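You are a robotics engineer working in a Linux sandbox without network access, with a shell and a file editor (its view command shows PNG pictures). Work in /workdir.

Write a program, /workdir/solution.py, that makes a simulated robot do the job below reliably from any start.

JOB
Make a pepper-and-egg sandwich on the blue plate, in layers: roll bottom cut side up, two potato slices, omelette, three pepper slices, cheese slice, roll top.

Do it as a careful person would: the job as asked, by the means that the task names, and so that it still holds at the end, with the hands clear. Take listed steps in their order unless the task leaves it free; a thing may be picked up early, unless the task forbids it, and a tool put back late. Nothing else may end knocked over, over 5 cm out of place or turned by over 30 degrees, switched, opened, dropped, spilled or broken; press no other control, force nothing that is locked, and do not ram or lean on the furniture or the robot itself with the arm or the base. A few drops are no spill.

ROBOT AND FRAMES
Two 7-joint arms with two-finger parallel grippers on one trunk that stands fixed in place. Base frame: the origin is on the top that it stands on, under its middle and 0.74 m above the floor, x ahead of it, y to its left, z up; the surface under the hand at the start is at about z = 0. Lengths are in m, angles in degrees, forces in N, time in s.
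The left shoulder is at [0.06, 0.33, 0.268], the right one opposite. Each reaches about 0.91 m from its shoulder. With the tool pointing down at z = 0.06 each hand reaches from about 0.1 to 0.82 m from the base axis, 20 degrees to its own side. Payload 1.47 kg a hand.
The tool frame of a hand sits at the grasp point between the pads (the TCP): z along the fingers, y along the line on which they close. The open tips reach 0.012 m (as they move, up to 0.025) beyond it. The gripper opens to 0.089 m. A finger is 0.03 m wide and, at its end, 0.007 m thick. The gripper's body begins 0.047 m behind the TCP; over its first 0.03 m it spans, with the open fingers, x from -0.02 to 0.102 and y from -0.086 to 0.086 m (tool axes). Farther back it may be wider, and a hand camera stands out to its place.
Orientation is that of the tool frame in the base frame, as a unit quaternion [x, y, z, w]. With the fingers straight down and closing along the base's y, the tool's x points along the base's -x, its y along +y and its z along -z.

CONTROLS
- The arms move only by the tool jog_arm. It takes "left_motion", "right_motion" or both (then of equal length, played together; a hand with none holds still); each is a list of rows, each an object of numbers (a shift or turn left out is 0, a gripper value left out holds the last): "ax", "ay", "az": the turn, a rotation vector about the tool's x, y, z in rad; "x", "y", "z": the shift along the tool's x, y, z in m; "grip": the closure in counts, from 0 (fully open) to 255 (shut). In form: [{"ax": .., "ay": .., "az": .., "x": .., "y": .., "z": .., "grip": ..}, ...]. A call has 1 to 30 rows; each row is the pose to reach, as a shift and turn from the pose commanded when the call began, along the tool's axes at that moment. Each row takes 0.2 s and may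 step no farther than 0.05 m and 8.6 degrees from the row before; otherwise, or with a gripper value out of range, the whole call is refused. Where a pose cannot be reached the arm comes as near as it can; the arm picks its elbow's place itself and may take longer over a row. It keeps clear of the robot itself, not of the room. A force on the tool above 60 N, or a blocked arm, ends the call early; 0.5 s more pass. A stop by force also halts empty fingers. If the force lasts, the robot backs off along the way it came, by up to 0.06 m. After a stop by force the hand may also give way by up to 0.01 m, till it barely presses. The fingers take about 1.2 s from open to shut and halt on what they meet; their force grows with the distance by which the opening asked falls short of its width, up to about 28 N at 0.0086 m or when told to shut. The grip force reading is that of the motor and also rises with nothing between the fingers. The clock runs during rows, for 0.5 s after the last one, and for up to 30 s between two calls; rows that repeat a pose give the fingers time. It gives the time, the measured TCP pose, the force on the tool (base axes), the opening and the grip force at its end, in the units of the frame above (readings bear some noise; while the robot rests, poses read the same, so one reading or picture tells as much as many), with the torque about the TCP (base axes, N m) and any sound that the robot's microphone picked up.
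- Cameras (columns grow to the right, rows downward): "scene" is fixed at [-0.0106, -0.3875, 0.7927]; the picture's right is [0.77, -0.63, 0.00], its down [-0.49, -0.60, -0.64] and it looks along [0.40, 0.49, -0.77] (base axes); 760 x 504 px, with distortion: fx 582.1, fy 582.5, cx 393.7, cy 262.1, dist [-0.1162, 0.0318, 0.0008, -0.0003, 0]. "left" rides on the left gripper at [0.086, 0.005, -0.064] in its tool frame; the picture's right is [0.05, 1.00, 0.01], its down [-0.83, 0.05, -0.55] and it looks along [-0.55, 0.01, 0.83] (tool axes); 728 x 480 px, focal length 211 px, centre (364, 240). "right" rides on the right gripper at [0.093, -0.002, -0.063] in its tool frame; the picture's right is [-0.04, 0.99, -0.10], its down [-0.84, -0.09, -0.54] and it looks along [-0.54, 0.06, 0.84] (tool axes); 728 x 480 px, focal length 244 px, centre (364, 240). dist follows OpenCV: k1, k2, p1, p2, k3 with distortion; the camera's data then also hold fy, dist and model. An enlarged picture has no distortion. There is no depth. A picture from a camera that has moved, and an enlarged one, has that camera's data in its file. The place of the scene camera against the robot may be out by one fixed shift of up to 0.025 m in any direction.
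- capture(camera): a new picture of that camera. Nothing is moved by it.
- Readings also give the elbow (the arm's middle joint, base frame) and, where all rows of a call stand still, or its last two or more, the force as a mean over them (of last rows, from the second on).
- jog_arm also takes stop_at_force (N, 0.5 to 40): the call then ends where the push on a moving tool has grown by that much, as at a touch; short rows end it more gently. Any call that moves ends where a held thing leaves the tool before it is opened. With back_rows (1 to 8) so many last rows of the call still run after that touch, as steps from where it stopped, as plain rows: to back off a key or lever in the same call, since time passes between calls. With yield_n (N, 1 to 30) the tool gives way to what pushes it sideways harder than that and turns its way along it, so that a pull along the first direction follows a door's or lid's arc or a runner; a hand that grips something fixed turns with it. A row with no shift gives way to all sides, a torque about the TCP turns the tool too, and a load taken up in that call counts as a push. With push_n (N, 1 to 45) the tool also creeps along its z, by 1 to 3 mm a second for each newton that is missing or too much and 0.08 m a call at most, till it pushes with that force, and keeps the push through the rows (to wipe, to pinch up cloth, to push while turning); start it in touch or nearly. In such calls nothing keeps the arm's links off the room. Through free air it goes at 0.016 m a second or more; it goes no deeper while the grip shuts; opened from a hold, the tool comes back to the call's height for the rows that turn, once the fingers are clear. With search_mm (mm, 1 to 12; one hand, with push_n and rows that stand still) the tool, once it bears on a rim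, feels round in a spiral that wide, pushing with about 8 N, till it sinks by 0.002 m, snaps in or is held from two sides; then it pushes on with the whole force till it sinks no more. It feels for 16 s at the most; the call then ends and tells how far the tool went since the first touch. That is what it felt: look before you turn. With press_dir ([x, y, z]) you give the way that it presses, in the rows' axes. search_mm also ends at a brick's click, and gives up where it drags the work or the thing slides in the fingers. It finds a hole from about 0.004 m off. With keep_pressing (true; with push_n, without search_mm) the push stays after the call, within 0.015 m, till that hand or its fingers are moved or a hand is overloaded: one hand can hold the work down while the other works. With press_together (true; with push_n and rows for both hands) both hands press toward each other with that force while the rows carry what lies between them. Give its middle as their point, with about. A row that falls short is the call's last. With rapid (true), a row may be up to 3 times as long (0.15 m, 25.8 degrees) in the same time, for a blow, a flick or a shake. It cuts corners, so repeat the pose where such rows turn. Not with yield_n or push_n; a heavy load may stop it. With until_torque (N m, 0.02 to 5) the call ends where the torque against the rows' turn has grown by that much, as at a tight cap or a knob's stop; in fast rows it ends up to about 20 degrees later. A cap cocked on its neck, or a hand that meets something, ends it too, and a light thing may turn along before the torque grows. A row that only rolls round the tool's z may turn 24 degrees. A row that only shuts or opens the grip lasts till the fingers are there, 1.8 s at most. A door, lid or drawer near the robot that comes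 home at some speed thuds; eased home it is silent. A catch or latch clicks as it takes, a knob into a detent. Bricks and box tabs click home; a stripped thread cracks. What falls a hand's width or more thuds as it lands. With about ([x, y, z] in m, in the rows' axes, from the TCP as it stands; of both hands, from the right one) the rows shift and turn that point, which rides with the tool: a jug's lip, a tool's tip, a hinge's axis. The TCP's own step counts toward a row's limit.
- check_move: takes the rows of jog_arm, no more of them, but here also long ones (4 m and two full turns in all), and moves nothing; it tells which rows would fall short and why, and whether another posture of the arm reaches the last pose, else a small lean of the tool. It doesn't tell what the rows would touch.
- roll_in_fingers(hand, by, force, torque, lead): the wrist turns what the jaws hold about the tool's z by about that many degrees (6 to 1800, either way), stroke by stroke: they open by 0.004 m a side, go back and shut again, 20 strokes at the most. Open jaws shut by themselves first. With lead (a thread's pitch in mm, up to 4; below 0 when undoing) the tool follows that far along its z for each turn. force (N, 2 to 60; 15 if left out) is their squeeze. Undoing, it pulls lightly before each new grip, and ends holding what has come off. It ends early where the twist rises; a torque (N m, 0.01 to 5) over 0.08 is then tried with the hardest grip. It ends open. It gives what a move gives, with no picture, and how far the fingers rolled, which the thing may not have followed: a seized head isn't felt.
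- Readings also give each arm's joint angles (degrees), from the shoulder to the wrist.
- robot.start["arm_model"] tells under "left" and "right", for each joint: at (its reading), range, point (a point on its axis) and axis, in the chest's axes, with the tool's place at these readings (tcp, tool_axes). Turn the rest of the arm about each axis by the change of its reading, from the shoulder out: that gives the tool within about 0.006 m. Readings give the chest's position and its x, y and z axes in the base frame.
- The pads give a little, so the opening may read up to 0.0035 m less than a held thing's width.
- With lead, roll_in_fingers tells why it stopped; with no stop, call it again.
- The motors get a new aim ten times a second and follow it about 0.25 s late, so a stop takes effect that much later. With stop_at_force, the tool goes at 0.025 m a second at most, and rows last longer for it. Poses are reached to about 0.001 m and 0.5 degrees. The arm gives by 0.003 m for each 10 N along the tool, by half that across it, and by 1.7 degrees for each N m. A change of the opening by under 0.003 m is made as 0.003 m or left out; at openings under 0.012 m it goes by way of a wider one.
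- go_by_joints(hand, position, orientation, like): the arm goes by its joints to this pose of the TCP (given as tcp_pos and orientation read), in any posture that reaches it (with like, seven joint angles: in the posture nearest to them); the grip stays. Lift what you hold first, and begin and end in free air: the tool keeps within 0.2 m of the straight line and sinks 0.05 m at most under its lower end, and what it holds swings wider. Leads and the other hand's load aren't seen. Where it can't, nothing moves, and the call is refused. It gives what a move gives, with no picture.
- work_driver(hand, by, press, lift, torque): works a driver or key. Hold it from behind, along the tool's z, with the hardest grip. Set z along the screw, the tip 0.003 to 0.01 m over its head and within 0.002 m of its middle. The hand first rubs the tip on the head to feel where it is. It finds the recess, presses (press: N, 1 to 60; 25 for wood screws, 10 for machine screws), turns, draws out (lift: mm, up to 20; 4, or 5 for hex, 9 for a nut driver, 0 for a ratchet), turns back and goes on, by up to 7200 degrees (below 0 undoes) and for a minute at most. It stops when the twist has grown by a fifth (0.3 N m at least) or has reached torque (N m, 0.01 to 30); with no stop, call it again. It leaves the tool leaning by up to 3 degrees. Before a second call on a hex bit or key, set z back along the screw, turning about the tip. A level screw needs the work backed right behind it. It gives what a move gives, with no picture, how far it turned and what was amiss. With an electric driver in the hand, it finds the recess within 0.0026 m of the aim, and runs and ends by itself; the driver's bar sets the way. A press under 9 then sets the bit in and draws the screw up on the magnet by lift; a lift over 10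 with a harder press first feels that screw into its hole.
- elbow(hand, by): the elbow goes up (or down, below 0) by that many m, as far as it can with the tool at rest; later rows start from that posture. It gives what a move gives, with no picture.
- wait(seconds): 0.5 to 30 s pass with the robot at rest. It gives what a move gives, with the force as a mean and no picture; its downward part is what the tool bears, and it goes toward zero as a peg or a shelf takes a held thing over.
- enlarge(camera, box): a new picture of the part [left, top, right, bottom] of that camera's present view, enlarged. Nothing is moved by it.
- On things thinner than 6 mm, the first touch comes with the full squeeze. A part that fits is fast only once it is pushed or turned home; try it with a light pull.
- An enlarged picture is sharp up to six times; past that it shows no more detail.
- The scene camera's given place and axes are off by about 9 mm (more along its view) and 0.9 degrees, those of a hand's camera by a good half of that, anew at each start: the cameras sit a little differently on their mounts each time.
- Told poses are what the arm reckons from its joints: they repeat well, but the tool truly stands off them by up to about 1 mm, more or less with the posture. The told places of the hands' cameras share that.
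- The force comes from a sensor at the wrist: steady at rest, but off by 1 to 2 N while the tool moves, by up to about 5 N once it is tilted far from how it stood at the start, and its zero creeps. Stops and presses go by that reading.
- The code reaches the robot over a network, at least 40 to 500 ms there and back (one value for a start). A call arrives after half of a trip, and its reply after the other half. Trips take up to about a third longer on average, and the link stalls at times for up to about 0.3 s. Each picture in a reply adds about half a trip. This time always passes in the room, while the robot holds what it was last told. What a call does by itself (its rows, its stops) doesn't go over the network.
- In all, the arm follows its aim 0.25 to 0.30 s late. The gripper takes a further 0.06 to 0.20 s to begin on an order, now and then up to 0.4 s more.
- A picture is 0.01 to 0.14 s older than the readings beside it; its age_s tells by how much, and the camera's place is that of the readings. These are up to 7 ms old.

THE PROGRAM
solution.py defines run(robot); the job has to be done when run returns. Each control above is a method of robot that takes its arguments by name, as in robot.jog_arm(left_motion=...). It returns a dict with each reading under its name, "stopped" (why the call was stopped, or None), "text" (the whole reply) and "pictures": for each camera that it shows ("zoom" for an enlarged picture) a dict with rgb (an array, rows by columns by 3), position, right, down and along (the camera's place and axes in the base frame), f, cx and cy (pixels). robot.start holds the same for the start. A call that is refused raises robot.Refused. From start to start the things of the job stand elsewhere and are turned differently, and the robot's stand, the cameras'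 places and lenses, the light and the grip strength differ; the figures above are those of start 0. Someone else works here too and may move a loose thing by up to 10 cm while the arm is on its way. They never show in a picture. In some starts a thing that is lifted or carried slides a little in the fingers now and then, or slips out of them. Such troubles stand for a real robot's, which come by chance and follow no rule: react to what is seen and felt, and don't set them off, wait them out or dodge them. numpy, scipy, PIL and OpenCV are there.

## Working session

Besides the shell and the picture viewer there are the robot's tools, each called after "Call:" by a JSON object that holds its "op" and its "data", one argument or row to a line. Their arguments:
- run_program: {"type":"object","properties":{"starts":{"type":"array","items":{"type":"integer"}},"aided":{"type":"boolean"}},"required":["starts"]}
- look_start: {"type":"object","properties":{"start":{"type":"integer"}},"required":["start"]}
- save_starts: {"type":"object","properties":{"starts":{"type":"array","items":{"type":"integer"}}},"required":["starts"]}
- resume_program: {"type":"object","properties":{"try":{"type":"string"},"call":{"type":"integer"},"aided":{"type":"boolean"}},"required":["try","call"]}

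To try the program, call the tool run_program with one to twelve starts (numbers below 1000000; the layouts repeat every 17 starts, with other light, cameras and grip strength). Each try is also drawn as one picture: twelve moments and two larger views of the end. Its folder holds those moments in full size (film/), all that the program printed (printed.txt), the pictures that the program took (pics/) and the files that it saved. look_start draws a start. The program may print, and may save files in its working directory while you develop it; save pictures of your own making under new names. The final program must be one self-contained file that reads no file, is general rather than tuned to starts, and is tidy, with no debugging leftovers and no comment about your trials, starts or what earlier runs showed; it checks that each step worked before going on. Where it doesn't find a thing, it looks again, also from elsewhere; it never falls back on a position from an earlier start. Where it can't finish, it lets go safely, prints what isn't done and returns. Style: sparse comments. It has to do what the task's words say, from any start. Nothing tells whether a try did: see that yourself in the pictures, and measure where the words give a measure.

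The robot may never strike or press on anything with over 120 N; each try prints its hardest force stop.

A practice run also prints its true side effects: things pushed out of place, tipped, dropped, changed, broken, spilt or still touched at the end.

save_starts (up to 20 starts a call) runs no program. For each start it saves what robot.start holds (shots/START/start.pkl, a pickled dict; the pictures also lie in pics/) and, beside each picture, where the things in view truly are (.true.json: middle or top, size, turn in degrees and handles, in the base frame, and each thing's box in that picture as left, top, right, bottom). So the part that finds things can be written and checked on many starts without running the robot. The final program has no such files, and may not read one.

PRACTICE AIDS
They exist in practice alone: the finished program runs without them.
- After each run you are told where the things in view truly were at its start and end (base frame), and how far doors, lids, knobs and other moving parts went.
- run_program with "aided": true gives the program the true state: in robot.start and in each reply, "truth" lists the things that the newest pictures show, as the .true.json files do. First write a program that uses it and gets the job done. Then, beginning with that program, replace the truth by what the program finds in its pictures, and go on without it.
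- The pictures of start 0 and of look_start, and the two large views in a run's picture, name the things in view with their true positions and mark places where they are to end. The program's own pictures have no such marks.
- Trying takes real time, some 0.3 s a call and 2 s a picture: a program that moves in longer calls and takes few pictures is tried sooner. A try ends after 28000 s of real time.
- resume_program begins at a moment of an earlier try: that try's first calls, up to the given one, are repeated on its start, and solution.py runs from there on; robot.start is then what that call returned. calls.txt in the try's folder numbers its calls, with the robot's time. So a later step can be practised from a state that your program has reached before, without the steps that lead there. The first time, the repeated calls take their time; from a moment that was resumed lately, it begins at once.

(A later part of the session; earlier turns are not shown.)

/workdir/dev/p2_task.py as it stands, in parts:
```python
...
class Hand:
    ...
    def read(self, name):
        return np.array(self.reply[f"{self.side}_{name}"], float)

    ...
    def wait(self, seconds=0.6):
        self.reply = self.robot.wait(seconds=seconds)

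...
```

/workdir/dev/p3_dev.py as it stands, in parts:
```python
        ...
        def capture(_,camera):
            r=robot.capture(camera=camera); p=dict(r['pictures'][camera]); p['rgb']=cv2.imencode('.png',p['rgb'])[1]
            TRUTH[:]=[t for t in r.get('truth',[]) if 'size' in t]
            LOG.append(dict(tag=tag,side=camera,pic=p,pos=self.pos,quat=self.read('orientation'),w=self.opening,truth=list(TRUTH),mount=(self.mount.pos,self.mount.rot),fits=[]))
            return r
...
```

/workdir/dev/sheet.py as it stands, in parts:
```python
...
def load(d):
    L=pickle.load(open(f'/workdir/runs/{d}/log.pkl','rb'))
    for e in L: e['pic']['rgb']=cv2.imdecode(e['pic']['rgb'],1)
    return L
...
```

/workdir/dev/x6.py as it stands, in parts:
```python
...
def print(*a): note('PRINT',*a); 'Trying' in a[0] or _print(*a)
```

Call:
{"op": "run_program", "data": {
  "starts": [73421,29,47,10,32,45,39,67],
  "aided": true
}}

```text
start 73421: the program ran to its end; ended at 228 s after 106 calls; force stops 0; side effects: none; picture: runs/042_start73421/film.png
truly, at the start (base frame, m): roll bottom middle [0.471, 0.027, 0.011], turned -93.0 degrees; potato slice middle [0.421, -0.306, 0.012], turned 12.0 degrees; potato slice middle [0.504, -0.287, 0.012], turned -14.0 degrees; omelette middle [0.327, -0.256, 0.014], turned -88.0 degrees; roasted pepper slice middle [0.369, -0.179, 0.011], turned -43.0 degrees; roasted pepper slice middle [0.432, -0.179, 0.011], turned -68.0 degrees; roasted pepper slice middle [0.475, -0.165, 0.011], turned 138.0 degrees; cheese slice middle [0.232, 0.188, 0.027], turned 111.0 degrees; roll top middle [0.316, 0.263, 0.016], turned -35.0 degrees; blue oval plate middle [0.34, -0.004, 0.011], turned -79.0 degrees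; black griddle middle [0.397, -0.254, 0.009], turned 101.0 degrees; cheddar block middle [0.228, 0.187, 0.013], turned -84.0 degrees; beech cutting board middle [0.38, -0.036, -0.003], turned -82.0 degrees
truly, at the end (base frame, m): roll bottom middle [0.34, -0.007, 0.016], turned -79.0 degrees; potato slice middle [0.421, -0.306, 0.012], turned 12.0 degrees; potato slice middle [0.504, -0.287, 0.012], turned -14.0 degrees; omelette middle [0.327, -0.256, 0.014], turned -88.0 degrees; roasted pepper slice middle [0.369, -0.179, 0.011], turned -43.0 degrees; roasted pepper slice middle [0.432, -0.179, 0.011], turned -68.0 degrees; roasted pepper slice middle [0.475, -0.165, 0.011], turned 138.0 degrees; cheese slice middle [0.232, 0.188, 0.027], turned 111.0 degrees; roll top middle [0.34, -0.008, 0.038], turned -79.0 degrees; blue oval plate middle [0.34, -0.004, 0.011], turned -79.0 degrees; black griddle middle [0.397, -0.254, 0.009], turned 101.0 degrees; cheddar block middle [0.228, 0.187, 0.013], turned -84.0 degrees; beech cutting board middle [0.38, -0.036, -0.003], turned -82.0 degrees
44.8>46.7:4.5 45.6>47.3:3.8 44.0>46.1:4.7 45.6>47.6:3.4 44.0>46.4:4.7 45.2>46.7:4.3 44.4>46.7:4.7
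43.4>44.7:4.6 44.2>46.1:3.2 42.6>44.4:4.8 44.2>45.5:3.3 42.6>44.4:4.4 43.8>45.5:3.4 43.0>44.7:3.8

start 29: the program ran to its end; ended at 446 s after 212 calls; force stops 0; side effects: sub roll bottom broken; picture: runs/042_start29/film.png
truly, at the start (base frame, m): roll bottom middle [0.489, 0.071, 0.008], turned 96.0 degrees; potato slice middle [0.295, -0.342, 0.015], turned -78.0 degrees; potato slice middle [0.37, -0.341, 0.015], turned -88.0 degrees; omelette middle [0.225, -0.268, 0.017], turned -88.0 degrees; roasted pepper slice middle [0.295, -0.217, 0.014], turned -78.0 degrees; roasted pepper slice middle [0.349, -0.186, 0.014], turned -110.0 degrees; roasted pepper slice middle [0.38, -0.235, 0.014], turned -92.0 degrees; cheese slice middle [0.224, 0.213, 0.033], turned 12.0 degrees; roll top middle [0.402, 0.28, 0.019], turned -64.0 degrees; blue oval plate middle [0.297, -0.009, 0.014], turned -85.0 degrees; black griddle middle [0.291, -0.26, 0.012], turned 87.0 degrees; beech cutting board middle [0.314, -0.03, -0.001], turned -91.0 degrees; cheddar block middle [0.226, 0.216, 0.018], turned 18.0 degrees
truly, at the end (base frame, m): roll bottom middle [0.293, -0.013, 0.019], turned 96.0 degrees; potato slice middle [0.293, -0.342, 0.015], turned -77.0 degrees; potato slice middle [0.369, -0.34, 0.015], turned -88.0 degrees; omelette middle [0.222, -0.268, 0.017], turned -88.0 degrees; roasted pepper slice middle [0.292, -0.217, 0.014], turned -77.0 degrees; roasted pepper slice middle [0.346, -0.185, 0.014], turned -109.0 degrees; roasted pepper slice middle [0.377, -0.235, 0.014], turned -92.0 degrees; cheese slice middle [0.218, 0.212, 0.033], turned 13.0 degrees; roll top middle [0.293, -0.011, 0.041], turned -83.0 degrees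; blue oval plate middle [0.292, -0.009, 0.014], turned -84.0 degrees; black griddle middle [0.289, -0.26, 0.012], turned 87.0 degrees; beech cutting board middle [0.308, -0.03, -0.001], turned -91.0 degrees; cheddar block middle [0.22, 0.215, 0.018], turned 18.0 degrees
44.3>46.5:4.9 45.1>45.2:0.8 43.5>43.5:0.8 45.1>45.2:0.7 43.5>43.5:1.4 44.7>44.7:0.7 43.9>44.5:0.6
Trying again: the roll bottom slipped out of the fingers.
Trying again: the roll bottom has something in the fingers' way.
43.7>45.2:5.6 44.5>46.7:4.1 42.9>44.5:3.1 44.5>46.0:3.3 42.9>44.7:5.0 44.1>46.0:3.3 43.3>44.7:5.3
Trying again: the roll bottom slipped out of the fingers.
36.4>39.3:6.7 37.2>39.5:5.6 35.6>38.0:8.3 37.2>39.3:5.6 35.6>38.0:8.1 36.8>39.3:8.4 36.0>38.5:6.5
Trying again: the roll top is no longer where it was seen.
43.5>45.2:4.9 44.3>43.5:5.7 42.7>44.5:5.0 44.3>45.5:3.7 42.7>44.5:4.9 43.9>45.5:4.3 43.1>44.7:4.0

start 47: the program ran to its end; ended at 351 s after 160 calls; force stops 0; side effects: sub roll bottom broken; sub roll top broken; picture: runs/042_start47/film.png
truly, at the start (base frame, m): roll bottom middle [0.517, 0.211, 0.008], turned -73.0 degrees; potato slice middle [0.359, -0.336, 0.021], turned 146.0 degrees; potato slice middle [0.453, -0.311, 0.021], turned -156.0 degrees; omelette middle [0.292, -0.249, 0.023], turned -102.0 degrees; roasted pepper slice middle [0.357, -0.212, 0.02], turned -93.0 degrees; roasted pepper slice middle [0.405, -0.199, 0.02], turned -73.0 degrees; roasted pepper slice middle [0.456, -0.203, 0.02], turned 102.0 degrees; cheese slice middle [0.254, 0.196, 0.037], turned 2.0 degrees; roll top middle [0.382, 0.247, 0.025], turned 123.0 degrees; blue oval plate middle [0.315, -0.001, 0.02], turned -97.0 degrees; black griddle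 middle [0.356, -0.261, 0.019], turned 91.0 degrees; beech cutting board middle [0.346, -0.041, 0.006], turned -87.0 degrees; cheddar block middle [0.25, 0.197, 0.023], turned -152.0 degrees
truly, at the end (base frame, m): potato slice middle [0.359, -0.336, 0.021], turned 146.0 degrees; potato slice middle [0.453, -0.311, 0.021], turned -156.0 degrees; omelette middle [0.292, -0.249, 0.023], turned -102.0 degrees; roasted pepper slice middle [0.357, -0.212, 0.02], turned -93.0 degrees; roasted pepper slice middle [0.405, -0.199, 0.02], turned -73.0 degrees; roasted pepper slice middle [0.456, -0.203, 0.02], turned 102.0 degrees; cheese slice middle [0.254, 0.196, 0.037], turned 2.0 degrees; roll top middle [0.314, -0.005, 0.047], turned 83.0 degrees; blue oval plate middle [0.315, -0.001, 0.02], turned -97.0 degrees; black griddle middle [0.356, -0.261, 0.019], turned 91.0 degrees; beech cutting board middle [0.346, -0.041, 0.006], turned -87.0 degrees; cheddar block middle [0.25, 0.197, 0.023], turned -152.0 degrees
Trying again: the roll bottom has something in the fingers' way.
45.1>47.6:5.4 45.9>48.1:3.9 44.3>46.7:5.1 45.9>47.3:4.6 44.3>47.3:2.9 45.5>46.4:2.1 44.7>46.1:3.0
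43.0>44.7:6.1 43.8>45.5:5.0 42.2>43.5:8.7 43.8>45.5:3.6 42.2>43.5:5.5 43.4>45.2:3.8 42.6>43.5:5.2
Trying again: the roll top slipped out of the fingers.
40.0>42.3:7.0 40.8>42.9:5.5 39.2>41.2:7.3 40.8>42.3:5.4 39.2>41.2:7.5 40.4>42.3:5.5 39.6>41.5:5.8

start 10: the program ran to its end; ended at 230 s after 108 calls; force stops 0; side effects: none; picture: runs/042_start10/film.png
truly, at the start (base frame, m): roll bottom middle [0.49, 0.315, 0.011], turned 37.0 degrees; potato slice middle [0.441, -0.333, 0.013], turned -48.0 degrees; potato slice middle [0.51, -0.335, 0.013], turned -142.0 degrees; omelette middle [0.352, -0.291, 0.015], turned 119.0 degrees; roasted pepper slice middle [0.39, -0.217, 0.011], turned -117.0 degrees; roasted pepper slice middle [0.451, -0.228, 0.011], turned -94.0 degrees; roasted pepper slice middle [0.51, -0.233, 0.011], turned -50.0 degrees; cheese slice middle [0.29, 0.18, 0.029], turned 0.0 degrees; roll top middle [0.227, -0.001, 0.013], turned 102.0 degrees; blue oval plate middle [0.374, -0.043, 0.011], turned -71.0 degrees; cheddar block middle [0.29, 0.183, 0.015], turned 160.0 degrees; beech cutting board middle [0.394, -0.045, -0.003], turned -85.0 degrees; black griddle middle [0.421, -0.277, 0.01], turned 101.0 degrees
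truly, at the end (base frame, m): roll bottom middle [0.374, -0.042, 0.016], turned 109.0 degrees; potato slice middle [0.441, -0.333, 0.013], turned -48.0 degrees; potato slice middle [0.51, -0.335, 0.013], turned -142.0 degrees; omelette middle [0.352, -0.291, 0.015], turned 119.0 degrees; roasted pepper slice middle [0.39, -0.217, 0.011], turned -117.0 degrees; roasted pepper slice middle [0.451, -0.228, 0.011], turned -94.0 degrees; roasted pepper slice middle [0.51, -0.233, 0.011], turned -50.0 degrees; cheese slice middle [0.29, 0.18, 0.029], turned 0.0 degrees; roll top middle [0.373, -0.042, 0.038], turned 109.0 degrees; blue oval plate middle [0.374, -0.043, 0.011], turned -71.0 degrees; cheddar block middle [0.29, 0.183, 0.015], turned 160.0 degrees; beech cutting board middle [0.394, -0.045, -0.003], turned -85.0 degrees; black griddle middle [0.421, -0.278, 0.01], turned 101.0 degrees
45.3>47.3:3.8 46.1>47.6:4.4 44.5>46.8:5.0 46.1>47.6:3.3 44.5>46.3:5.1 45.7>47.6:3.7 44.9>47.3:4.4
43.4>46.0:4.4 44.2>46.3:4.0 42.6>44.5:5.6 44.2>45.5:3.8 42.6>44.5:4.8 43.8>45.5:3.8 43.0>45.2:4.3

start 32: the program ran to its end; ended at 246 s after 105 calls; force stops 0; side effects: none; picture: runs/042_start32/film.png
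truly, at the start (base frame, m): roll bottom middle [0.471, 0.027, 0.011], turned -93.0 degrees; potato slice middle [0.421, -0.306, 0.012], turned 12.0 degrees; potato slice middle [0.504, -0.287, 0.012], turned -14.0 degrees; omelette middle [0.327, -0.256, 0.014], turned -88.0 degrees; roasted pepper slice middle [0.369, -0.179, 0.011], turned -43.0 degrees; roasted pepper slice middle [0.432, -0.179, 0.011], turned -68.0 degrees; roasted pepper slice middle [0.475, -0.165, 0.011], turned 138.0 degrees; cheese slice middle [0.232, 0.188, 0.027], turned 111.0 degrees; roll top middle [0.316, 0.263, 0.016], turned -35.0 degrees; blue oval plate middle [0.34, -0.004, 0.011], turned -79.0 degrees; beech cutting board middle [0.38, -0.036, -0.003], turned -82.0 degrees; black griddle middle [0.397, -0.254, 0.009], turned 101.0 degrees; cheddar block middle [0.228, 0.187, 0.013], turned -84.0 degrees
truly, at the end (base frame, m): roll bottom middle [0.341, -0.004, 0.016], turned -79.0 degrees; potato slice middle [0.421, -0.306, 0.012], turned 12.0 degrees; potato slice middle [0.504, -0.287, 0.012], turned -14.0 degrees; omelette middle [0.327, -0.256, 0.014], turned -88.0 degrees; roasted pepper slice middle [0.369, -0.179, 0.011], turned -43.0 degrees; roasted pepper slice middle [0.432, -0.179, 0.011], turned -68.0 degrees; roasted pepper slice middle [0.475, -0.165, 0.011], turned 138.0 degrees; cheese slice middle [0.232, 0.188, 0.027], turned 111.0 degrees; roll top middle [0.342, -0.004, 0.038], turned -79.0 degrees; blue oval plate middle [0.34, -0.004, 0.011], turned -79.0 degrees; beech cutting board middle [0.38, -0.036, -0.003], turned -82.0 degrees; black griddle middle [0.397, -0.254, 0.009], turned 101.0 degrees; cheddar block middle [0.228, 0.187,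 0.013], turned -84.0 degrees
44.5>47.3:4.5 45.3>47.6:3.6 43.7>46.2:5.1 45.3>47.6:3.7 43.7>46.2:4.9 44.9>46.9:4.1 44.1>46.9:4.4
42.7>44.9:4.2 43.5>45.2:3.9 41.9>43.9:4.4 43.5>44.9:3.6 41.9>43.5:4.8 43.1>44.9:3.4 42.3>44.5:3.7

start 45: the program ran to its end; ended at 310 s after 139 calls; force stops 0; side effects: sub roll bottom broken; picture: runs/042_start45/film.png
truly, at the start (base frame, m): roll bottom middle [0.514, 0.186, 0.008], turned -19.0 degrees; potato slice middle [0.312, -0.172, 0.013], turned 41.0 degrees; potato slice middle [0.231, -0.199, 0.013], turned -121.0 degrees; omelette middle [0.393, -0.241, 0.015], turned 96.0 degrees; roasted pepper slice middle [0.309, -0.312, 0.012], turned 49.0 degrees; roasted pepper slice middle [0.276, -0.278, 0.012], turned 83.0 degrees; roasted pepper slice middle [0.227, -0.278, 0.012], turned -55.0 degrees; cheese slice middle [0.254, 0.257, 0.032], turned 86.0 degrees; roll top middle [0.343, 0.247, 0.017], turned 90.0 degrees; blue oval plate middle [0.315, 0.039, 0.012], turned -79.0 degrees; black griddle middle [0.322, -0.245, 0.01], turned -93.0 degrees; beech cutting board middle [0.33, -0.004, -0.002], turned -92.0 degrees
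truly, at the end (base frame, m): roll bottom middle [0.316, 0.037, 0.017], turned -79.0 degrees; potato slice middle [0.312, -0.172, 0.013], turned 41.0 degrees; potato slice middle [0.231, -0.199, 0.013], turned -121.0 degrees; omelette middle [0.393, -0.241, 0.015], turned 96.0 degrees; roasted pepper slice middle [0.309, -0.312, 0.012], turned 49.0 degrees; roasted pepper slice middle [0.276, -0.278, 0.012], turned 83.0 degrees; roasted pepper slice middle [0.227, -0.278, 0.012], turned -55.0 degrees; cheese slice middle [0.254, 0.257, 0.032], turned 86.0 degrees; roll top middle [0.317, 0.037, 0.039], turned 101.0 degrees; blue oval plate middle [0.315, 0.039, 0.012], turned -79.0 degrees; black griddle middle [0.322, -0.245, 0.01], turned -93.0 degrees; beech cutting board middle [0.33, -0.004, -0.002], turned -92.0 degrees; cheddar block middle [0.253, 0.259, 0.017], turned 93.0 degrees
44.1>46.4:5.0 44.9>46.7:3.4 43.3>45.6:4.7 44.9>46.7:3.4 43.3>45.6:4.4 44.5>46.7:3.7 43.7>44.3:5.3
Trying again: the roll bottom slipped out of the fingers.
38.1>40.8:5.6 38.9>41.3:4.5 37.3>40.0:6.1 38.9>40.8:4.5 37.3>40.0:5.9 38.5>40.8:2.9 37.7>40.0:5.7
42.7>44.0:4.9 43.5>45.1:3.4 41.9>43.5:5.1 43.5>44.8:3.8 41.9>43.5:5.2 43.1>44.8:3.2 42.3>44.3:3.8

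start 39: the program ran to its end; ended at 240 s after 99 calls; force stops 0; side effects: none; picture: runs/042_start39/film.png
truly, at the start (base frame, m): roll bottom middle [0.523, 0.082, 0.006], turned 148.0 degrees; potato slice middle [0.319, -0.36, 0.011], turned -24.0 degrees; potato slice middle [0.406, -0.358, 0.011], turned 11.0 degrees; omelette middle [0.252, -0.319, 0.013], turned -92.0 degrees; roasted pepper slice middle [0.313, -0.282, 0.01], turned -111.0 degrees; roasted pepper slice middle [0.358, -0.269, 0.01], turned 58.0 degrees; roasted pepper slice middle [0.433, -0.26, 0.01], turned -79.0 degrees; cheese slice middle [0.272, 0.159, 0.027], turned -65.0 degrees; roll top middle [0.408, 0.25, 0.015], turned 67.0 degrees; blue oval plate middle [0.311, -0.05, 0.01], turned -105.0 degrees; cheddar block middle [0.277, 0.157, 0.013], turned 117.0 degrees; beech cutting board middle [0.334, -0.083, -0.004], turned -92.0 degrees; black griddle middle [0.315, -0.308, 0.008], turned 88.0 degrees
truly, at the end (base frame, m): roll bottom middle [0.31, -0.054, 0.015], turned 76.0 degrees; potato slice middle [0.319, -0.36, 0.011], turned -24.0 degrees; potato slice middle [0.406, -0.358, 0.011], turned 11.0 degrees; omelette middle [0.252, -0.319, 0.013], turned -92.0 degrees; roasted pepper slice middle [0.313, -0.282, 0.01], turned -111.0 degrees; roasted pepper slice middle [0.358, -0.269, 0.01], turned 58.0 degrees; roasted pepper slice middle [0.433, -0.26, 0.01], turned -80.0 degrees; cheese slice middle [0.272, 0.159, 0.027], turned -65.0 degrees; roll top middle [0.31, -0.054, 0.037], turned 76.0 degrees; blue oval plate middle [0.311, -0.05, 0.01], turned -105.0 degrees; cheddar block middle [0.277, 0.157, 0.013], turned 117.0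 degrees; beech cutting board middle [0.334, -0.083, -0.004], turned -92.0 degrees; black griddle middle [0.315, -0.308, 0.008], turned 88.0 degrees
44.6>47.2:6.3 45.4>48.0:5.4 43.8>46.7:6.6 45.4>47.6:5.2 43.8>46.4:6.7 45.0>47.2:5.6 44.2>46.4:6.6
42.8>45.2:6.0 43.6>45.6:5.5 42.0>44.0:7.2 43.6>45.6:4.0 42.0>44.4:6.0 43.2>45.2:5.2 42.4>44.4:6.4

start 67: the program ran to its end; ended at 233 s after 112 calls; force stops 0; side effects: none; picture: runs/042_start67/film.png
truly, at the start (base frame, m): roll bottom middle [0.55, 0.145, 0.01], turned 51.0 degrees; potato slice middle [0.336, -0.313, 0.015], turned 149.0 degrees; potato slice middle [0.411, -0.296, 0.015], turned -28.0 degrees; omelette middle [0.264, -0.225, 0.016], turned -98.0 degrees; roasted pepper slice middle [0.349, -0.164, 0.013], turned 68.0 degrees; roasted pepper slice middle [0.382, -0.189, 0.013], turned 47.0 degrees; roasted pepper slice middle [0.438, -0.199, 0.013], turned -150.0 degrees; cheese slice middle [0.3, 0.245, 0.033], turned -104.0 degrees; roll top middle [0.4, 0.252, 0.019], turned -84.0 degrees; blue oval plate middle [0.341, 0.025, 0.014], turned -92.0 degrees; black griddle middle [0.334, -0.233, 0.011], turned 84.0 degrees; beech cutting board middle [0.362, -0.008, 0.0], turned -96.0 degrees; cheddar block middle [0.296, 0.247, 0.018], turned 84.0 degrees
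truly, at the end (base frame, m): roll bottom middle [0.339, 0.025, 0.019], turned -92.0 degrees; potato slice middle [0.336, -0.313, 0.015], turned 149.0 degrees; potato slice middle [0.411, -0.296, 0.015], turned -28.0 degrees; omelette middle [0.264, -0.225, 0.016], turned -98.0 degrees; roasted pepper slice middle [0.349, -0.164, 0.013], turned 68.0 degrees; roasted pepper slice middle [0.382, -0.189, 0.013], turned 47.0 degrees; roasted pepper slice middle [0.438, -0.199, 0.013], turned -150.0 degrees; cheese slice middle [0.3, 0.245, 0.033], turned -104.0 degrees; roll top middle [0.341, 0.028, 0.041], turned -92.0 degrees; blue oval plate middle [0.341, 0.025, 0.014], turned -92.0 degrees; black griddle middle [0.334, -0.233, 0.011], turned 84.0 degrees; beech cutting board middle [0.362, -0.008, 0.0], turned -96.0 degrees; cheddar block middle [0.296, 0.247, 0.018], turned 84.0 degrees
44.1>47.9:13.7 44.9>49.0:11.3 43.3>47.6:14.7 44.9>49.0:11.8 43.3>47.9:14.9 44.5>48.3:13.7 43.7>47.9:13.9
44.2>47.6:11.6 45.0>47.9:10.1 43.4>47.3:12.4 45.0>47.9:9.6 43.4>46.9:11.7 44.6>47.6:9.7 43.8>47.3:11.8
```

View /workdir/runs/019_start10/m.png

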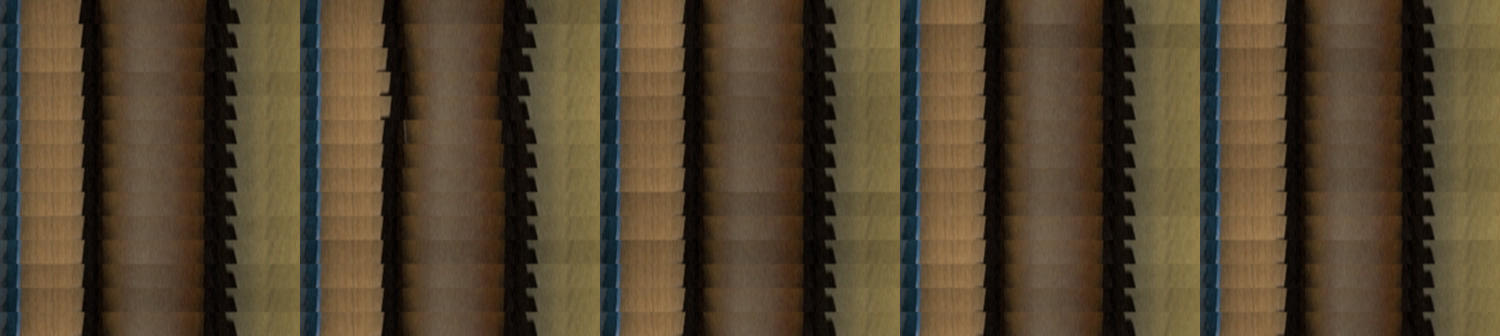

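```bash
cd /workdir; for s in 29 47 45 32; do echo "== $s"; awk '{if(NR>36 && NR<110)printf "%d:%.1f%s ",$1,$2-p,substr($4,1,1); p=$2}' runs/042_start$s/calls.txt; echo; grep -n 'STOP' runs/042_start$s/notes.txt | cut -c1-170; done
```

```text
== 29
37:1.9j 38:1.6j 39:3.1j 40:1.2j 41:0.2c 42:2.2j 43:1.9j 44:2.0j 45:1.8j 46:1.9j 47:2.0j 48:2.0j 49:1.9j 50:2.0j 51:2.0j 52:1.8j 53:1.7j 54:2.1j 55:2.0j 56:1.8j 57:2.3j 58:1.4w 59:1.8j 60:2.2j 61:5.4j 62:0.2c 63:4.1j 64:0.3c 65:4.1j 66:0.3c 67:1.0c 68:3.4j 69:1.7j 70:0.3c 71:1.9j 72:1.6j 73:2.3j 74:1.2j 75:1.2j 76:1.2j 77:1.9j 78:1.4j 79:1.8j 80:2.5j 81:1.8j 82:4.6j 83:0.2c 84:4.1j 85:0.3c 86:4.1j 87:0.3c 88:0.8c 89:3.4j 90:1.8j 91:0.2c 92:2.1j 93:1.6j 94:3.6j 95:1.2j 96:0.2c 97:2.7j 98:1.7j 99:2.0j 100:1.8j 101:2.4j 102:1.6j 103:2.0j 104:1.7j 105:2.0j 106:1.8j 107:2.0j 108:1.7j 109:2.5j 
86:  STOP stopped in row 3 (left hand): the held thing left the tool; the commanded p t247.2 [508.9 75.1 18.9] w51.2/43.7 g1.7 Fz-0.6
== 47
37:1.2j 38:1.2j 39:1.2j 40:1.9j 41:1.4j 42:1.8j 43:2.5j 44:1.8j 45:4.6j 46:0.2c 47:4.1j 48:0.2c 49:4.1j 50:0.2c 51:0.8c 52:3.6j 53:1.8j 54:0.2c 55:1.9j 56:1.6j 57:3.5j 58:1.2j 59:0.2c 60:2.1j 61:1.8j 62:1.9j 63:1.8j 64:2.0j 65:1.8j 66:2.7j 67:2.0j 68:2.6j 69:1.8j 70:2.8j 71:1.7w 72:1.7j 73:2.7j 74:1.7w 75:2.0j 76:2.3j 77:2.4j 78:4.2j 79:0.2c 80:2.3j 81:2.8j 82:1.2j 83:1.9j 84:2.3j 85:1.8j 86:0.2c 87:1.5j 88:0.2c 89:3.2j 90:1.6j 91:0.2c 92:1.9j 93:1.6j 94:4.6j 95:1.2j 96:0.2c 97:2.8j 98:2.0j 99:2.1j 100:2.0j 101:2.5j 102:1.8j 103:1.9j 104:2.0j 105:2.5j 106:1.7j 107:2.0j 108:1.8j 109:2.2j 
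47:  STOP stopped in row 3 (left hand): the held thing left the tool; the commanded p t169.3 [536.7 218.9 25.1] w50.8/45.5 g6.9 Fz0.5
50:  STOP stopped in row 3 (left hand): the held thing left the tool; the commanded p t175.4 [537.3 218.6 25.6] w49.6/44.7 g8.7 Fz0.8
83:  STOP stopped in row 4 (left hand): the held thing left the tool; the commanded p t249.8 [381.0 245.5 59.5] w44.4/43.0 g0.6 Fz-0.2
== 45
37:1.2j 38:0.3c 39:2.1j 40:2.1j 41:2.0j 42:2.0j 43:2.0j 44:2.0j 45:2.1j 46:1.8j 47:2.0j 48:1.9j 49:2.2j 50:1.8j 51:2.5j 52:1.9j 53:2.6j 54:1.8w 55:2.4j 56:4.6j 57:1.4w 58:1.8j 59:2.2j 60:5.8j 61:0.2c 62:4.2j 63:0.3c 64:4.1j 65:0.3c 66:0.8c 67:2.4j 68:1.7j 69:0.2c 70:2.2j 71:1.6j 72:3.5j 73:1.2j 74:0.2c 75:2.2j 76:1.8j 77:1.9j 78:1.8j 79:2.7j 80:2.0j 81:2.5j 82:1.9j 83:2.0j 84:2.0j 85:2.5j 86:1.8j 87:2.6j 88:1.8j 89:2.0j 90:2.0j 91:1.2j 92:0.3c 93:2.4j 94:2.7j 95:1.3j 96:1.8j 97:2.4j 98:2.0j 99:0.2c 100:1.8j 101:0.3c 102:2.6j 103:1.7j 104:0.3c 105:1.9j 106:1.6j 107:4.6j 108:1.2j 109:0.2c 
32:  STOP stopped in row 3 (left hand): the held thing left the tool; the commanded p t136.7 [515.7 185.8 24.7] w49.1/44.1 g7.2 Fz0.7
== 32
37:1.7j 38:3.4j 39:1.3j 40:0.3c 41:2.2j 42:2.1j 43:2.3j 44:1.8j 45:2.1j 46:1.9j 47:2.1j 48:1.8j 49:2.0j 50:2.2j 51:2.0j 52:2.1j 53:2.0j 54:1.9j 55:2.0j 56:2.1j 57:2.5j 58:0.4c 59:2.4j 60:2.7j 61:1.2j 62:2.2j 63:2.6j 64:1.8j 65:0.4c 66:1.9j 67:0.3c 68:3.3j 69:1.6j 70:0.4c 71:2.0j 72:1.8j 73:4.4j 74:1.2j 75:0.4c 76:2.2j 77:2.1j 78:2.1j 79:2.1j 80:2.3j 81:2.0j 82:2.0j 83:2.1j 84:2.0j 85:2.2j 86:2.1j 87:1.8j 88:2.2j 89:1.9j 90:2.1j 91:2.1j 92:3.8j 93:0.4c 94:1.8j 95:2.5j 96:1.4j 97:1.3j 98:1.9j 99:2.5j 100:1.9j 101:0.3c 102:2.4j 103:5.5j 104:1.2j 105:5.9j 
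```

```bash
cd /workdir; cat > solution.py <<'E'
import pickle
def run(robot):
    print(list(robot.capture(camera='left')))
    H='left'; out=[]; n=[0]
    def rd(r): return r['time'],round(r[H+'_gripper_width']*1000,1),r[H+'_gripper_force'],bool(r['stopped'])
    def so(w,k=3): return rd(robot.jog_arm(left_motion=[{'grip':255*(1-w/88.7)}]*k))
    for w in (44,45,46,47,48,50,51,52,53,54):
      for rep in range(4):
        so(72); n[0]+=1
        s=[rd(robot.jog_arm(left_motion=[{'grip':255*(1-w/88.7),'x':0.0003*(-1)**n[0]}]*(1+rep%3)))]
        for _ in range(7): s.append(rd(robot.wait(seconds=0.5)))
        out.append((w,s))
    pickle.dump(out,open('o.pkl','wb'))
E
```

```text
(no output)
```

Call:
{"op": "resume_program", "data": {
  "try": "035_start73421",
  "call": 249
}}

```text
start 73421: the program ran to its end; ended at 920 s after 361 calls; force stops 0; side effects: sub roll top is still touched; picture: runs/043_start73421/film.png
truly, at the start (base frame, m): roll bottom middle [0.471, 0.027, 0.011], turned -93.0 degrees; potato slice middle [0.421, -0.306, 0.012], turned 12.0 degrees; potato slice middle [0.504, -0.287, 0.012], turned -14.0 degrees; omelette middle [0.327, -0.256, 0.014], turned -88.0 degrees; roasted pepper slice middle [0.369, -0.179, 0.011], turned -43.0 degrees; roasted pepper slice middle [0.432, -0.179, 0.011], turned -68.0 degrees; roasted pepper slice middle [0.475, -0.165, 0.011], turned 138.0 degrees; cheese slice middle [0.232, 0.188, 0.027], turned 111.0 degrees; roll top middle [0.316, 0.263, 0.016], turned -35.0 degrees; blue oval plate middle [0.34, -0.004, 0.011], turned -79.0 degrees; black griddle middle [0.397, -0.254, 0.009], turned 101.0 degrees; cheddar block middle [0.228, 0.187, 0.013], turned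 -84.0 degrees; beech cutting board middle [0.38, -0.036, -0.003], turned -82.0 degrees
truly, at the end (base frame, m): roll bottom middle [0.339, -0.004, 0.016], turned -79.0 degrees; potato slice middle [0.346, -0.042, 0.029], turned -78.0 degrees; omelette middle [0.341, -0.004, 0.042], turned -80.0 degrees; roasted pepper slice middle [0.347, -0.041, 0.054], turned 16.0 degrees; roasted pepper slice middle [0.339, -0.005, 0.054], turned 21.0 degrees; roasted pepper slice middle [0.336, 0.033, 0.054], turned -173.0 degrees; cheese slice middle [0.344, -0.005, 0.061], turned 91.0 degrees; roll top middle [0.316, 0.264, 0.016], turned -36.0 degrees; blue oval plate middle [0.34, -0.004, 0.011], turned -79.0 degrees; cheddar block middle [0.228, 0.187, 0.013], turned -84.0 degrees; napkin middle [0.196, -0.581, 0.008], its own corners [[0.242, -0.548, -0.009], [0.296, -0.619, -0.009], [0.199, -0.649, -0.009], [0.104, -0.463, -0.009]], 33% lying open; beech cutting board middle [0.38, -0.036, -0.003], turned -82.0 degrees; black griddle middle [0.397, -0.254, 0.009], turned 101.0 degrees
['stopped', 'text', 'taken', 'pictures']
```

```bash
cd /workdir; cat > dev/tc.py <<'E'
import pickle,sys,glob
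for w,s in pickle.load(open(sorted(glob.glob('/workdir/runs/*/o.pkl'))[-1],'rb')):
    print(w,' '.join(f"{x[1]}/{x[2]:.0f}{'!' if x[3] else ''}" for x in s),f'dt{(s[-1][0]-s[0][0])/(len(s)-1):.2f}' if len(sys.argv)>1 else '')
E
python3 dev/tc.py
```

```text
44 45.5/5 46.1/4 46.1/4 46.1/4 46.1/4 46.1/4 46.1/4 46.1/4 
44 44.7/4 45.5/4 45.5/4 45.5/4 45.5/4 45.5/4 45.5/3 45.5/4 
44 45.5/3 45.5/3 45.5/4 45.5/4 45.5/4 46.1/4 46.1/4 46.1/4 
44 45.2/4 45.2/4 45.2/4 45.2/4 45.2/4 45.2/4 45.2/4 45.2/4 
45 46.4/3 46.4/4 46.4/4 46.4/4 46.4/3 46.4/3 46.4/3 46.4/3 
45 46.4/4 46.4/4 46.4/3 46.4/3 46.4/3 46.4/3 46.4/4 46.4/3 
45 46.4/3 46.4/3 46.4/3 46.4/4 46.4/3 46.4/3 46.4/3 46.4/3 
45 46.7/3 46.1/4 46.1/3 46.1/4 46.1/3 46.1/4 46.1/5 46.1/4 
46 46.7/3 46.7/2 46.7/2 46.7/3 46.7/3 46.7/2 46.7/3 46.7/3 
46 46.7/3 46.7/3 46.7/3 46.7/2 46.7/2 46.7/3 46.7/3 46.7/3 
46 46.7/3 46.7/3 46.7/4 46.7/3 46.7/3 46.7/3 46.7/3 46.7/3 
46 46.7/3 46.7/3 46.7/3 46.7/3 46.7/3 46.7/2 46.7/3 46.7/3 
47 47.6/2 47.6/3 47.6/3 47.6/2 47.6/2 47.6/3 47.6/2 47.6/2 
47 47.3/2 47.3/3 47.3/2 47.3/3 47.3/2 47.3/2 47.3/3 47.3/3 
47 48.1/2 48.1/2 48.1/3 48.1/3 48.1/2 48.1/2 48.1/2 48.1/2 
47 48.1/2 48.1/2 48.1/2 48.1/2 48.1/3 48.1/2 48.1/2 48.1/2 
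48 48.7/2 48.4/2 48.4/2 48.4/2 48.4/2 48.4/2 48.4/2 48.4/2 
48 48.7/2 48.7/2 48.7/2 48.7/2 48.7/2 48.7/2 48.7/1 48.7/2 
48 48.4/2 48.4/2 48.4/2 48.4/2 48.4/2 48.4/2 48.4/2 48.4/2 
48 52.8/0 48.1/7 49.6/4 48.7/1 48.7/2 48.7/2 48.7/1 48.7/2 
50 50.5/1 50.5/2 50.5/1 50.5/1 50.5/1 50.5/1 50.5/1 50.5/2 
50 50.8/1 50.8/1 50.8/1 50.8/1 50.8/1 50.8/2 50.8/1 50.8/1 
50 50.8/1! 50.8/1 50.8/0 50.8/1 50.8/0 50.8/1 50.8/0 50.8/1 
50 50.5/1 49.9/1 49.9/1 49.9/2 49.9/1 49.9/1 49.9/1 49.9/1 
51 51.6/1 51.6/1 51.6/1 51.6/1 51.6/1 51.6/0 51.6/1 51.3/1 
51 59.7/1! 53.6/2 51.3/1 51.3/1 51.3/1 51.3/1 51.3/1 51.3/1 
51 51.6/1 51.6/1 51.6/1 51.6/1 51.3/0 51.6/1 51.6/1 51.6/0 
51 52.5/1! 51.9/1 51.9/1 51.9/1 51.9/0 51.9/1 51.9/1 51.9/1 
52 52.5/1 52.5/1 52.5/1 52.5/2 52.5/1 52.5/1 52.5/1 52.5/1 
52 52.8/0 52.8/1 52.8/1 52.8/2 52.5/1 52.5/0 52.8/1 52.5/0 
52 51.9/1! 51.9/1 51.9/0 51.9/1 51.9/1 51.9/1 51.9/1 51.9/1 
52 52.5/1 52.5/1 52.5/1 52.5/1 52.5/1 52.5/1 52.5/1 52.5/0 
53 51.6/9 53.1/1 53.1/1 53.1/1 53.1/0 53.6/1 53.1/0 53.1/0 
53 53.6/0! 53.6/1 53.9/1 53.9/2 53.6/1 53.9/0 53.9/1 53.6/1 
53 53.1/1 52.8/1 53.1/1 53.1/1 52.8/1 53.1/1 53.1/1 52.8/1 
53 53.1/0 53.1/0 53.1/1 53.1/1 53.1/1 53.1/1 53.1/0 53.1/0 
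54 54.8/1 54.5/1 54.5/1 54.5/1 54.5/0 54.5/1 54.5/1 54.5/1 
54 54.8/1 54.8/1 54.8/1 54.8/1 54.8/0 54.8/1 54.8/1 54.8/1 
54 53.9/1 53.9/1 53.9/1 53.9/0 53.9/0 53.9/1 53.9/1 53.9/1 
54 54.5/1 54.5/0 54.5/1 54.5/0 54.5/1 53.9/0 53.9/1 53.9/1 
```

```bash
cd /workdir; awk '{if(NR>1 && $4=="jog_arm")printf "%.1f ",$2-p; p=$2; if($4=="jog_arm"){n++; if(n%8==0)printf "\n"}}' runs/043_start73421/calls.txt | tail -12; head -3 runs/043_start73421/calls.txt; wc -l runs/043_start73421/calls.txt; tail -361 runs/043_start73421/calls.txt | awk '{if($4=="jog_arm"){n++; if(n%2==0)printf "%.1f ",$2-p; if(n%8==0)printf "\n"}; p=$2}'; python3 dev/tc.py 1 | head -3; grep -c . runs/042_start67/calls.txt; awk '{if(NR>40 && NR<60)printf "%d:%.1f%s ",$1,$2-p,substr($4,1,1); p=$2}' runs/042_start67/calls.txt
```

```text
3.3 1.3 3.1 1.1 1.5 2.3 1.8 5.3 
3.5 1.5 1.7 1.5 4.6 1.1 1.4 1.8 
1.9 2.2 1.7 1.8 1.7 2.0 1.8 1.5 
1.9 1.7 1.9 1.9 1.8 1.5 1.9 1.4 
1.9 1.7 1.9 1.8 1.7 1.5 1.6 1.5 
1.9 2.2 1.7 1.9 1.9 1.4 1.7 1.5 
1.8 2.2 1.8 1.9 1.9 2.0 1.6 1.5 
1.7 1.4 1.7 2.4 1.7 1.4 1.7 1.3 
1.6 2.4 1.9 1.7 1.7 2.0 1.7 1.3 
1.6 1.5 1.7 2.0 1.7 1.4 1.9 1.3 
1.7 2.1 1.7 2.1 1.7 1.3 1.7 1.3 
1.6 1.5 1.7 1.6 1.7 1.2 1 0.1 s capture
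2 0.4 s capture
3 6.1 s jog_arm
610 runs/043_start73421/calls.txt
1.8 2.2 1.8 2.0 
1.5 1.7 1.9 1.5 
1.4 1.7 1.8 1.5 
1.5 2.2 1.9 1.4 
1.5 2.2 1.9 2.0 
1.5 1.4 2.4 1.4 
1.3 2.4 1.7 2.0 
1.3 1.5 2.0 1.4 
1.3 2.1 2.1 1.3 
1.3 1.5 1.6 1.2 
44 45.5/5 46.1/4 46.1/4 46.1/4 46.1/4 46.1/4 46.1/4 46.1/4 dt1.16
44 44.7/4 45.5/4 45.5/4 45.5/4 45.5/4 45.5/4 45.5/3 45.5/4 dt1.16
44 45.5/3 45.5/3 45.5/4 45.5/4 45.5/4 46.1/4 46.1/4 46.1/4 dt1.16
112
41:0.1c 42:2.4j 43:2.1j 44:2.4j 45:1.8j 46:2.4j 47:2.0j 48:2.1j 49:1.8j 50:2.4j 51:1.6j 52:2.4j 53:2.2j 54:2.4j 55:1.9j 56:2.4j 57:1.2j 58:2.2j 59:5.1j 
```

```bash
cd /workdir; cat > solution.py <<'E'
import pickle
def run(robot):
    H='left'; out=[]; n=[0]
    def rd(r): return r['time'],round(r[H+'_gripper_width']*1000,1),r[H+'_gripper_force'],bool(r['stopped'])
    def so(w,k=3): return rd(robot.jog_arm(left_motion=[{'grip':255*(1-w/88.7)}]*k))
    def cap():
        r=robot.capture(camera='left'); p=r['pictures']['left']
        return r['taken'],p.get('age_s'),p['rgb'][300:330,184:544].copy()
    cal=[]
    for w in (72,66,60,55,50,46):
        cal.append((so(w,5),cap()))
    for w in (44,44,44,46,46,48,48,50,50,51,51,52,52,53):
        so(72); n[0]+=1
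        s=rd(robot.jog_arm(left_motion=[{'grip':255*(1-w/88.7),'x':0.003*(-1)**n[0]}]))
        ims=[cap() for _ in range(22)]
        out.append((w,s,ims,rd(robot.wait(seconds=0.5))))
    so(72)
    pickle.dump((cal,out),open('p.pkl','wb'))
E
```

```text
(no output)
```

Call:
{"op": "resume_program", "data": {
  "try": "035_start73421",
  "call": 249
}}

```text
start 73421: the program ran to its end; ended at 607 s after 363 calls; force stops 0; side effects: sub roll top broken; the hand isn't clear of sub roll top; picture: runs/044_start73421/film.png
truly, at the start (base frame, m): roll bottom middle [0.471, 0.027, 0.011], turned -93.0 degrees; potato slice middle [0.421, -0.306, 0.012], turned 12.0 degrees; potato slice middle [0.504, -0.287, 0.012], turned -14.0 degrees; omelette middle [0.327, -0.256, 0.014], turned -88.0 degrees; roasted pepper slice middle [0.369, -0.179, 0.011], turned -43.0 degrees; roasted pepper slice middle [0.432, -0.179, 0.011], turned -68.0 degrees; roasted pepper slice middle [0.475, -0.165, 0.011], turned 138.0 degrees; cheese slice middle [0.232, 0.188, 0.027], turned 111.0 degrees; roll top middle [0.316, 0.263, 0.016], turned -35.0 degrees; blue oval plate middle [0.34, -0.004, 0.011], turned -79.0 degrees; black griddle middle [0.397, -0.254, 0.009], turned 101.0 degrees; cheddar block middle [0.228, 0.187, 0.013], turned -84.0 degrees; beech cutting board middle [0.38, -0.036, -0.003], turned -82.0 degrees
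truly, at the end (base frame, m): roll bottom middle [0.34, -0.004, 0.016], turned -79.0 degrees; potato slice middle [0.346, -0.042, 0.029], turned -78.0 degrees; omelette middle [0.341, -0.004, 0.042], turned -80.0 degrees; roasted pepper slice middle [0.347, -0.04, 0.054], turned 11.0 degrees; roasted pepper slice middle [0.341, -0.003, 0.054], turned 13.0 degrees; roasted pepper slice middle [0.334, 0.032, 0.054], turned -171.0 degrees; cheese slice middle [0.344, -0.003, 0.061], turned 90.0 degrees; roll top middle [0.316, 0.263, 0.016], turned -35.0 degrees; blue oval plate middle [0.34, -0.004, 0.011], turned -79.0 degrees; cheddar block middle [0.228, 0.187, 0.013], turned -84.0 degrees; napkin middle [0.196, -0.581, 0.008], its own corners [[0.242, -0.548, -0.009], [0.296, -0.619, -0.009], [0.199, -0.649, -0.009], [0.104, -0.463, -0.009]], 33% lying open; beech cutting board middle [0.38, -0.036, -0.003], turned -82.0 degrees; black griddle middle [0.397, -0.254, 0.009], turned 101.0 degrees
```

```bash
cd /workdir; cat > dev/tp.py <<'E'
import pickle,sys,glob,numpy as np,cv2
cal,out=pickle.load(open(sorted(glob.glob('/workdir/runs/*/p.pkl'))[-1],'rb'))
def span(im):
    g=im[8:22].astype(float).mean((0,2)); t=45
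    i=np.argmax(g<t); j=len(g)-1-np.argmax(g[::-1]<t)
    return j+(t-g[j])/(g[j+1]-g[j]) - (i-(t-g[i])/(g[i-1]-g[i]))
xs=[span(c[1][2]) for c in cal]; ws=[c[0][1] for c in cal]; k=np.polyfit(xs,ws,1)
print(np.round(xs,1),ws,cal[0][1][:2],out[0][2][0][:2],out[0][2][-1][:2])
for w,s,ims,e in out:
    print(w,s[1:],' '.join(f'{np.polyval(k,span(i[2])):.0f}' for i in ims),e[1:3],round(e[0]-s[0],1))
E
python3 dev/tp.py
```

```text
Traceback (most recent call last):
  File "/workdir/dev/tp.py", line 7, in <module>
    xs=[span(c[1][2]) for c in cal]; ws=[c[0][1] for c in cal]; k=np.polyfit(xs,ws,1)
        ~~~~^^^^^^^^^
  File "/workdir/dev/tp.py", line 6, in span
    return j+(t-g[j])/(g[j+1]-g[j]) - (i-(t-g[i])/(g[i-1]-g[i]))
                       ~^^^^^
IndexError: index 360 is out of bounds for axis 0 with size 360
```

```bash
cd /workdir; python3 - <<'E'
import pickle,glob,numpy as np,cv2
cal,out=pickle.load(open(sorted(glob.glob('/workdir/runs/*/p.pkl'))[-1],'rb'))
cv2.imwrite('dev/o.png',cv2.resize(np.vstack([c[1][2] for c in cal])[...,::-1],None,fx=2,fy=2))
print(cal[0][1][:2],out[0][2][0][:2],out[0][2][-1][:2])
E
```

```text
('', 0.079) ('', 0.074) ('', 0.073)
```

View /workdir/dev/o.png

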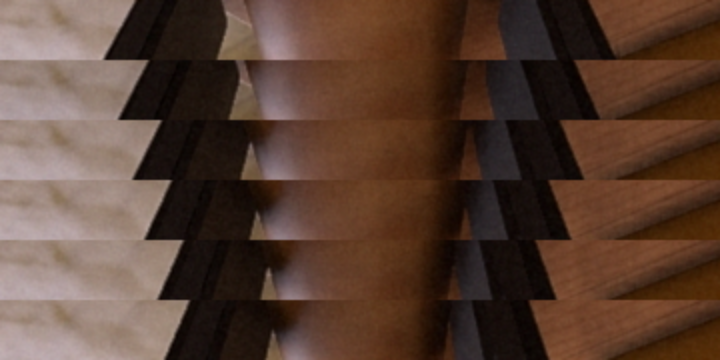

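```bash
cd /workdir; python3 - <<'E'
s=open('dev/tp.py').read()
s=s.replace("t=45","t=80").replace("return j+(t-g[j])/(g[j+1]-g[j]) - (i-(t-g[i])/(g[i-1]-g[i]))","return i-(t-g[i])/(g[i-1]-g[i])")
open('dev/tp.py','w').write(s)
E
python3 dev/tp.py
```

```text
[59.4 65.7 72.8 78.4 84.7 87.9] [71.9, 66.1, 60.0, 55.1, 50.5, 47.3] ('', 0.079) ('', 0.074) ('', 0.073)
44 (45.5, 4.9, False) 46 46 46 46 46 46 46 46 46 46 46 46 46 46 46 46 46 46 46 45 46 46 (45.5, 3.9) 6.4
44 (45.5, 4.6, False) 46 46 46 46 46 46 46 46 46 46 46 46 46 46 46 46 46 46 46 46 46 46 (46.1, 3.2) 6.4
44 (46.1, 4.3, False) 46 46 45 45 45 45 44 46 54 52 48 46 46 44 47 52 47 46 45 45 45 45 (44.7, 2.5) 6.5
46 (46.4, 2.1, False) 47 47 47 46 47 47 47 47 47 47 47 47 47 47 47 47 47 46 47 47 47 47 (46.4, 1.4) 6.5
46 (46.7, 1.8, False) 47 47 47 47 47 45 48 50 50 47 46 46 49 56 50 48 47 47 47 47 46 47 (46.4, 1.7) 6.4
48 (47.6, 4.6, False) 47 46 52 52 50 49 48 49 49 49 49 49 48 49 48 49 48 48 49 49 49 49 (48.4, 1.4) 6.7
48 (48.4, 0.5, False) 49 49 49 49 49 49 49 49 49 49 49 49 49 49 49 49 49 49 49 49 49 49 (48.7, 1.1) 6.5
50 (49.3, 5.6, False) 50 51 51 50 50 51 50 50 50 50 50 50 50 50 50 50 50 50 50 50 50 50 (49.9, 1.7) 6.5
50 (50.5, 1.2, False) 51 50 51 51 51 51 51 51 51 51 51 51 51 51 51 51 50 51 51 51 51 50 (50.5, 0.9) 6.4
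51 (51.6, 1.0, False) 52 52 52 52 52 52 52 52 52 52 52 52 52 51 52 52 52 52 52 52 52 51 (51.6, 0.3) 6.4
51 (51.6, 0.7, False) 52 52 52 52 52 52 52 52 52 52 52 52 52 52 52 52 52 52 52 52 52 52 (51.6, 0.5) 6.7
52 (52.5, 0.1, False) 53 53 53 53 53 53 53 53 53 53 53 53 53 53 53 53 53 53 53 53 53 53 (52.5, 0.1) 6.4
52 (52.5, 0.2, False) 53 53 53 53 53 53 53 53 53 52 53 53 53 53 53 53 53 53 53 53 53 53 (52.5, 0.2) 6.5
53 (53.6, 0.0, False) 54 54 54 54 54 53 54 54 54 54 53 54 54 54 54 54 54 54 54 53 54 54 (53.6, 0.1) 6.5
```

```bash
cd /workdir; awk '{if(NR>66 && NR<84)printf "%d:%.1f%s ",$1,$2-p,substr($4,1,1); p=$2}' runs/042_start67/calls.txt; grep GRIP runs/042_start67/notes.txt; cat > solution.py <<'E'
import pickle,numpy as np
def run(robot):
    H='left'; out=[]; n=[0]
    def rd(r): return r['time'],round(r[H+'_gripper_width']*1000,1),r[H+'_gripper_force'],bool(r['stopped'])
    g=lambda w:255*(1-w/88.7)
    def jog(rows): return rd(robot.jog_arm(left_motion=rows))
    def wig():
        n[0]+=1; return jog([{'x':0.0012*(-1)**n[0]}])
    for rep in range(6):
      for w in np.arange(55.5,48.4,-0.5)+rep*0.08:
        for mode in 'ab':
            t=jog([{'grip':g(70)}])[0]
            if mode=='a': s=[jog([{'grip':g(w)}]*3)]
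            else: s=[jog([{'grip':g(w)}])]
            s+=[wig() for _ in range(4)]
            out.append((mode,round(float(w),2),t,s))
    jog([{'grip':g(72)}])
    pickle.dump(out,open('q.pkl','wb'))
E
cat > dev/tq.py <<'E'
import pickle,sys,glob,numpy as np
out=pickle.load(open(sorted(glob.glob('/workdir/runs/*/q.pkl'))[-1],'rb'))
for mode in sorted({o[0] for o in out}):
    print(mode)
    for lo in sorted({np.floor(o[1]*2)/2 for o in out})[::-1]:
        t=[]
        for m,w,t0,s in out:
            if m==mode and lo<=w<lo+0.5:
                ws=[x[1] for x in s]; fs=[x[2] for x in s]
                ev=np.ptp(ws)>0.9 or np.ptp(fs)>3 or any(x[3] for x in s)
                t.append(f"{ws[-1]-w:.1f}/{np.median(fs):.0f}({s[0][0]-t0:.1f}){'*' if ev else ' '}")
        print(' ',lo,' '.join(t))
E
```

```text
67:1.7j 68:0.1c 69:1.5j 70:0.9e 71:0.1c 72:0.9e 73:2.9j 74:1.4j 75:0.1c 76:1.7j 77:1.4j 78:4.4j 79:1.1j 80:0.0c 81:2.5j 82:1.8j 83:2.4j GRIP left (0, 0) merit 12.0 gaps 14.0 lean -0
GRIP left (0, 0) merit 12.0 gaps 14.0 lean -0
```

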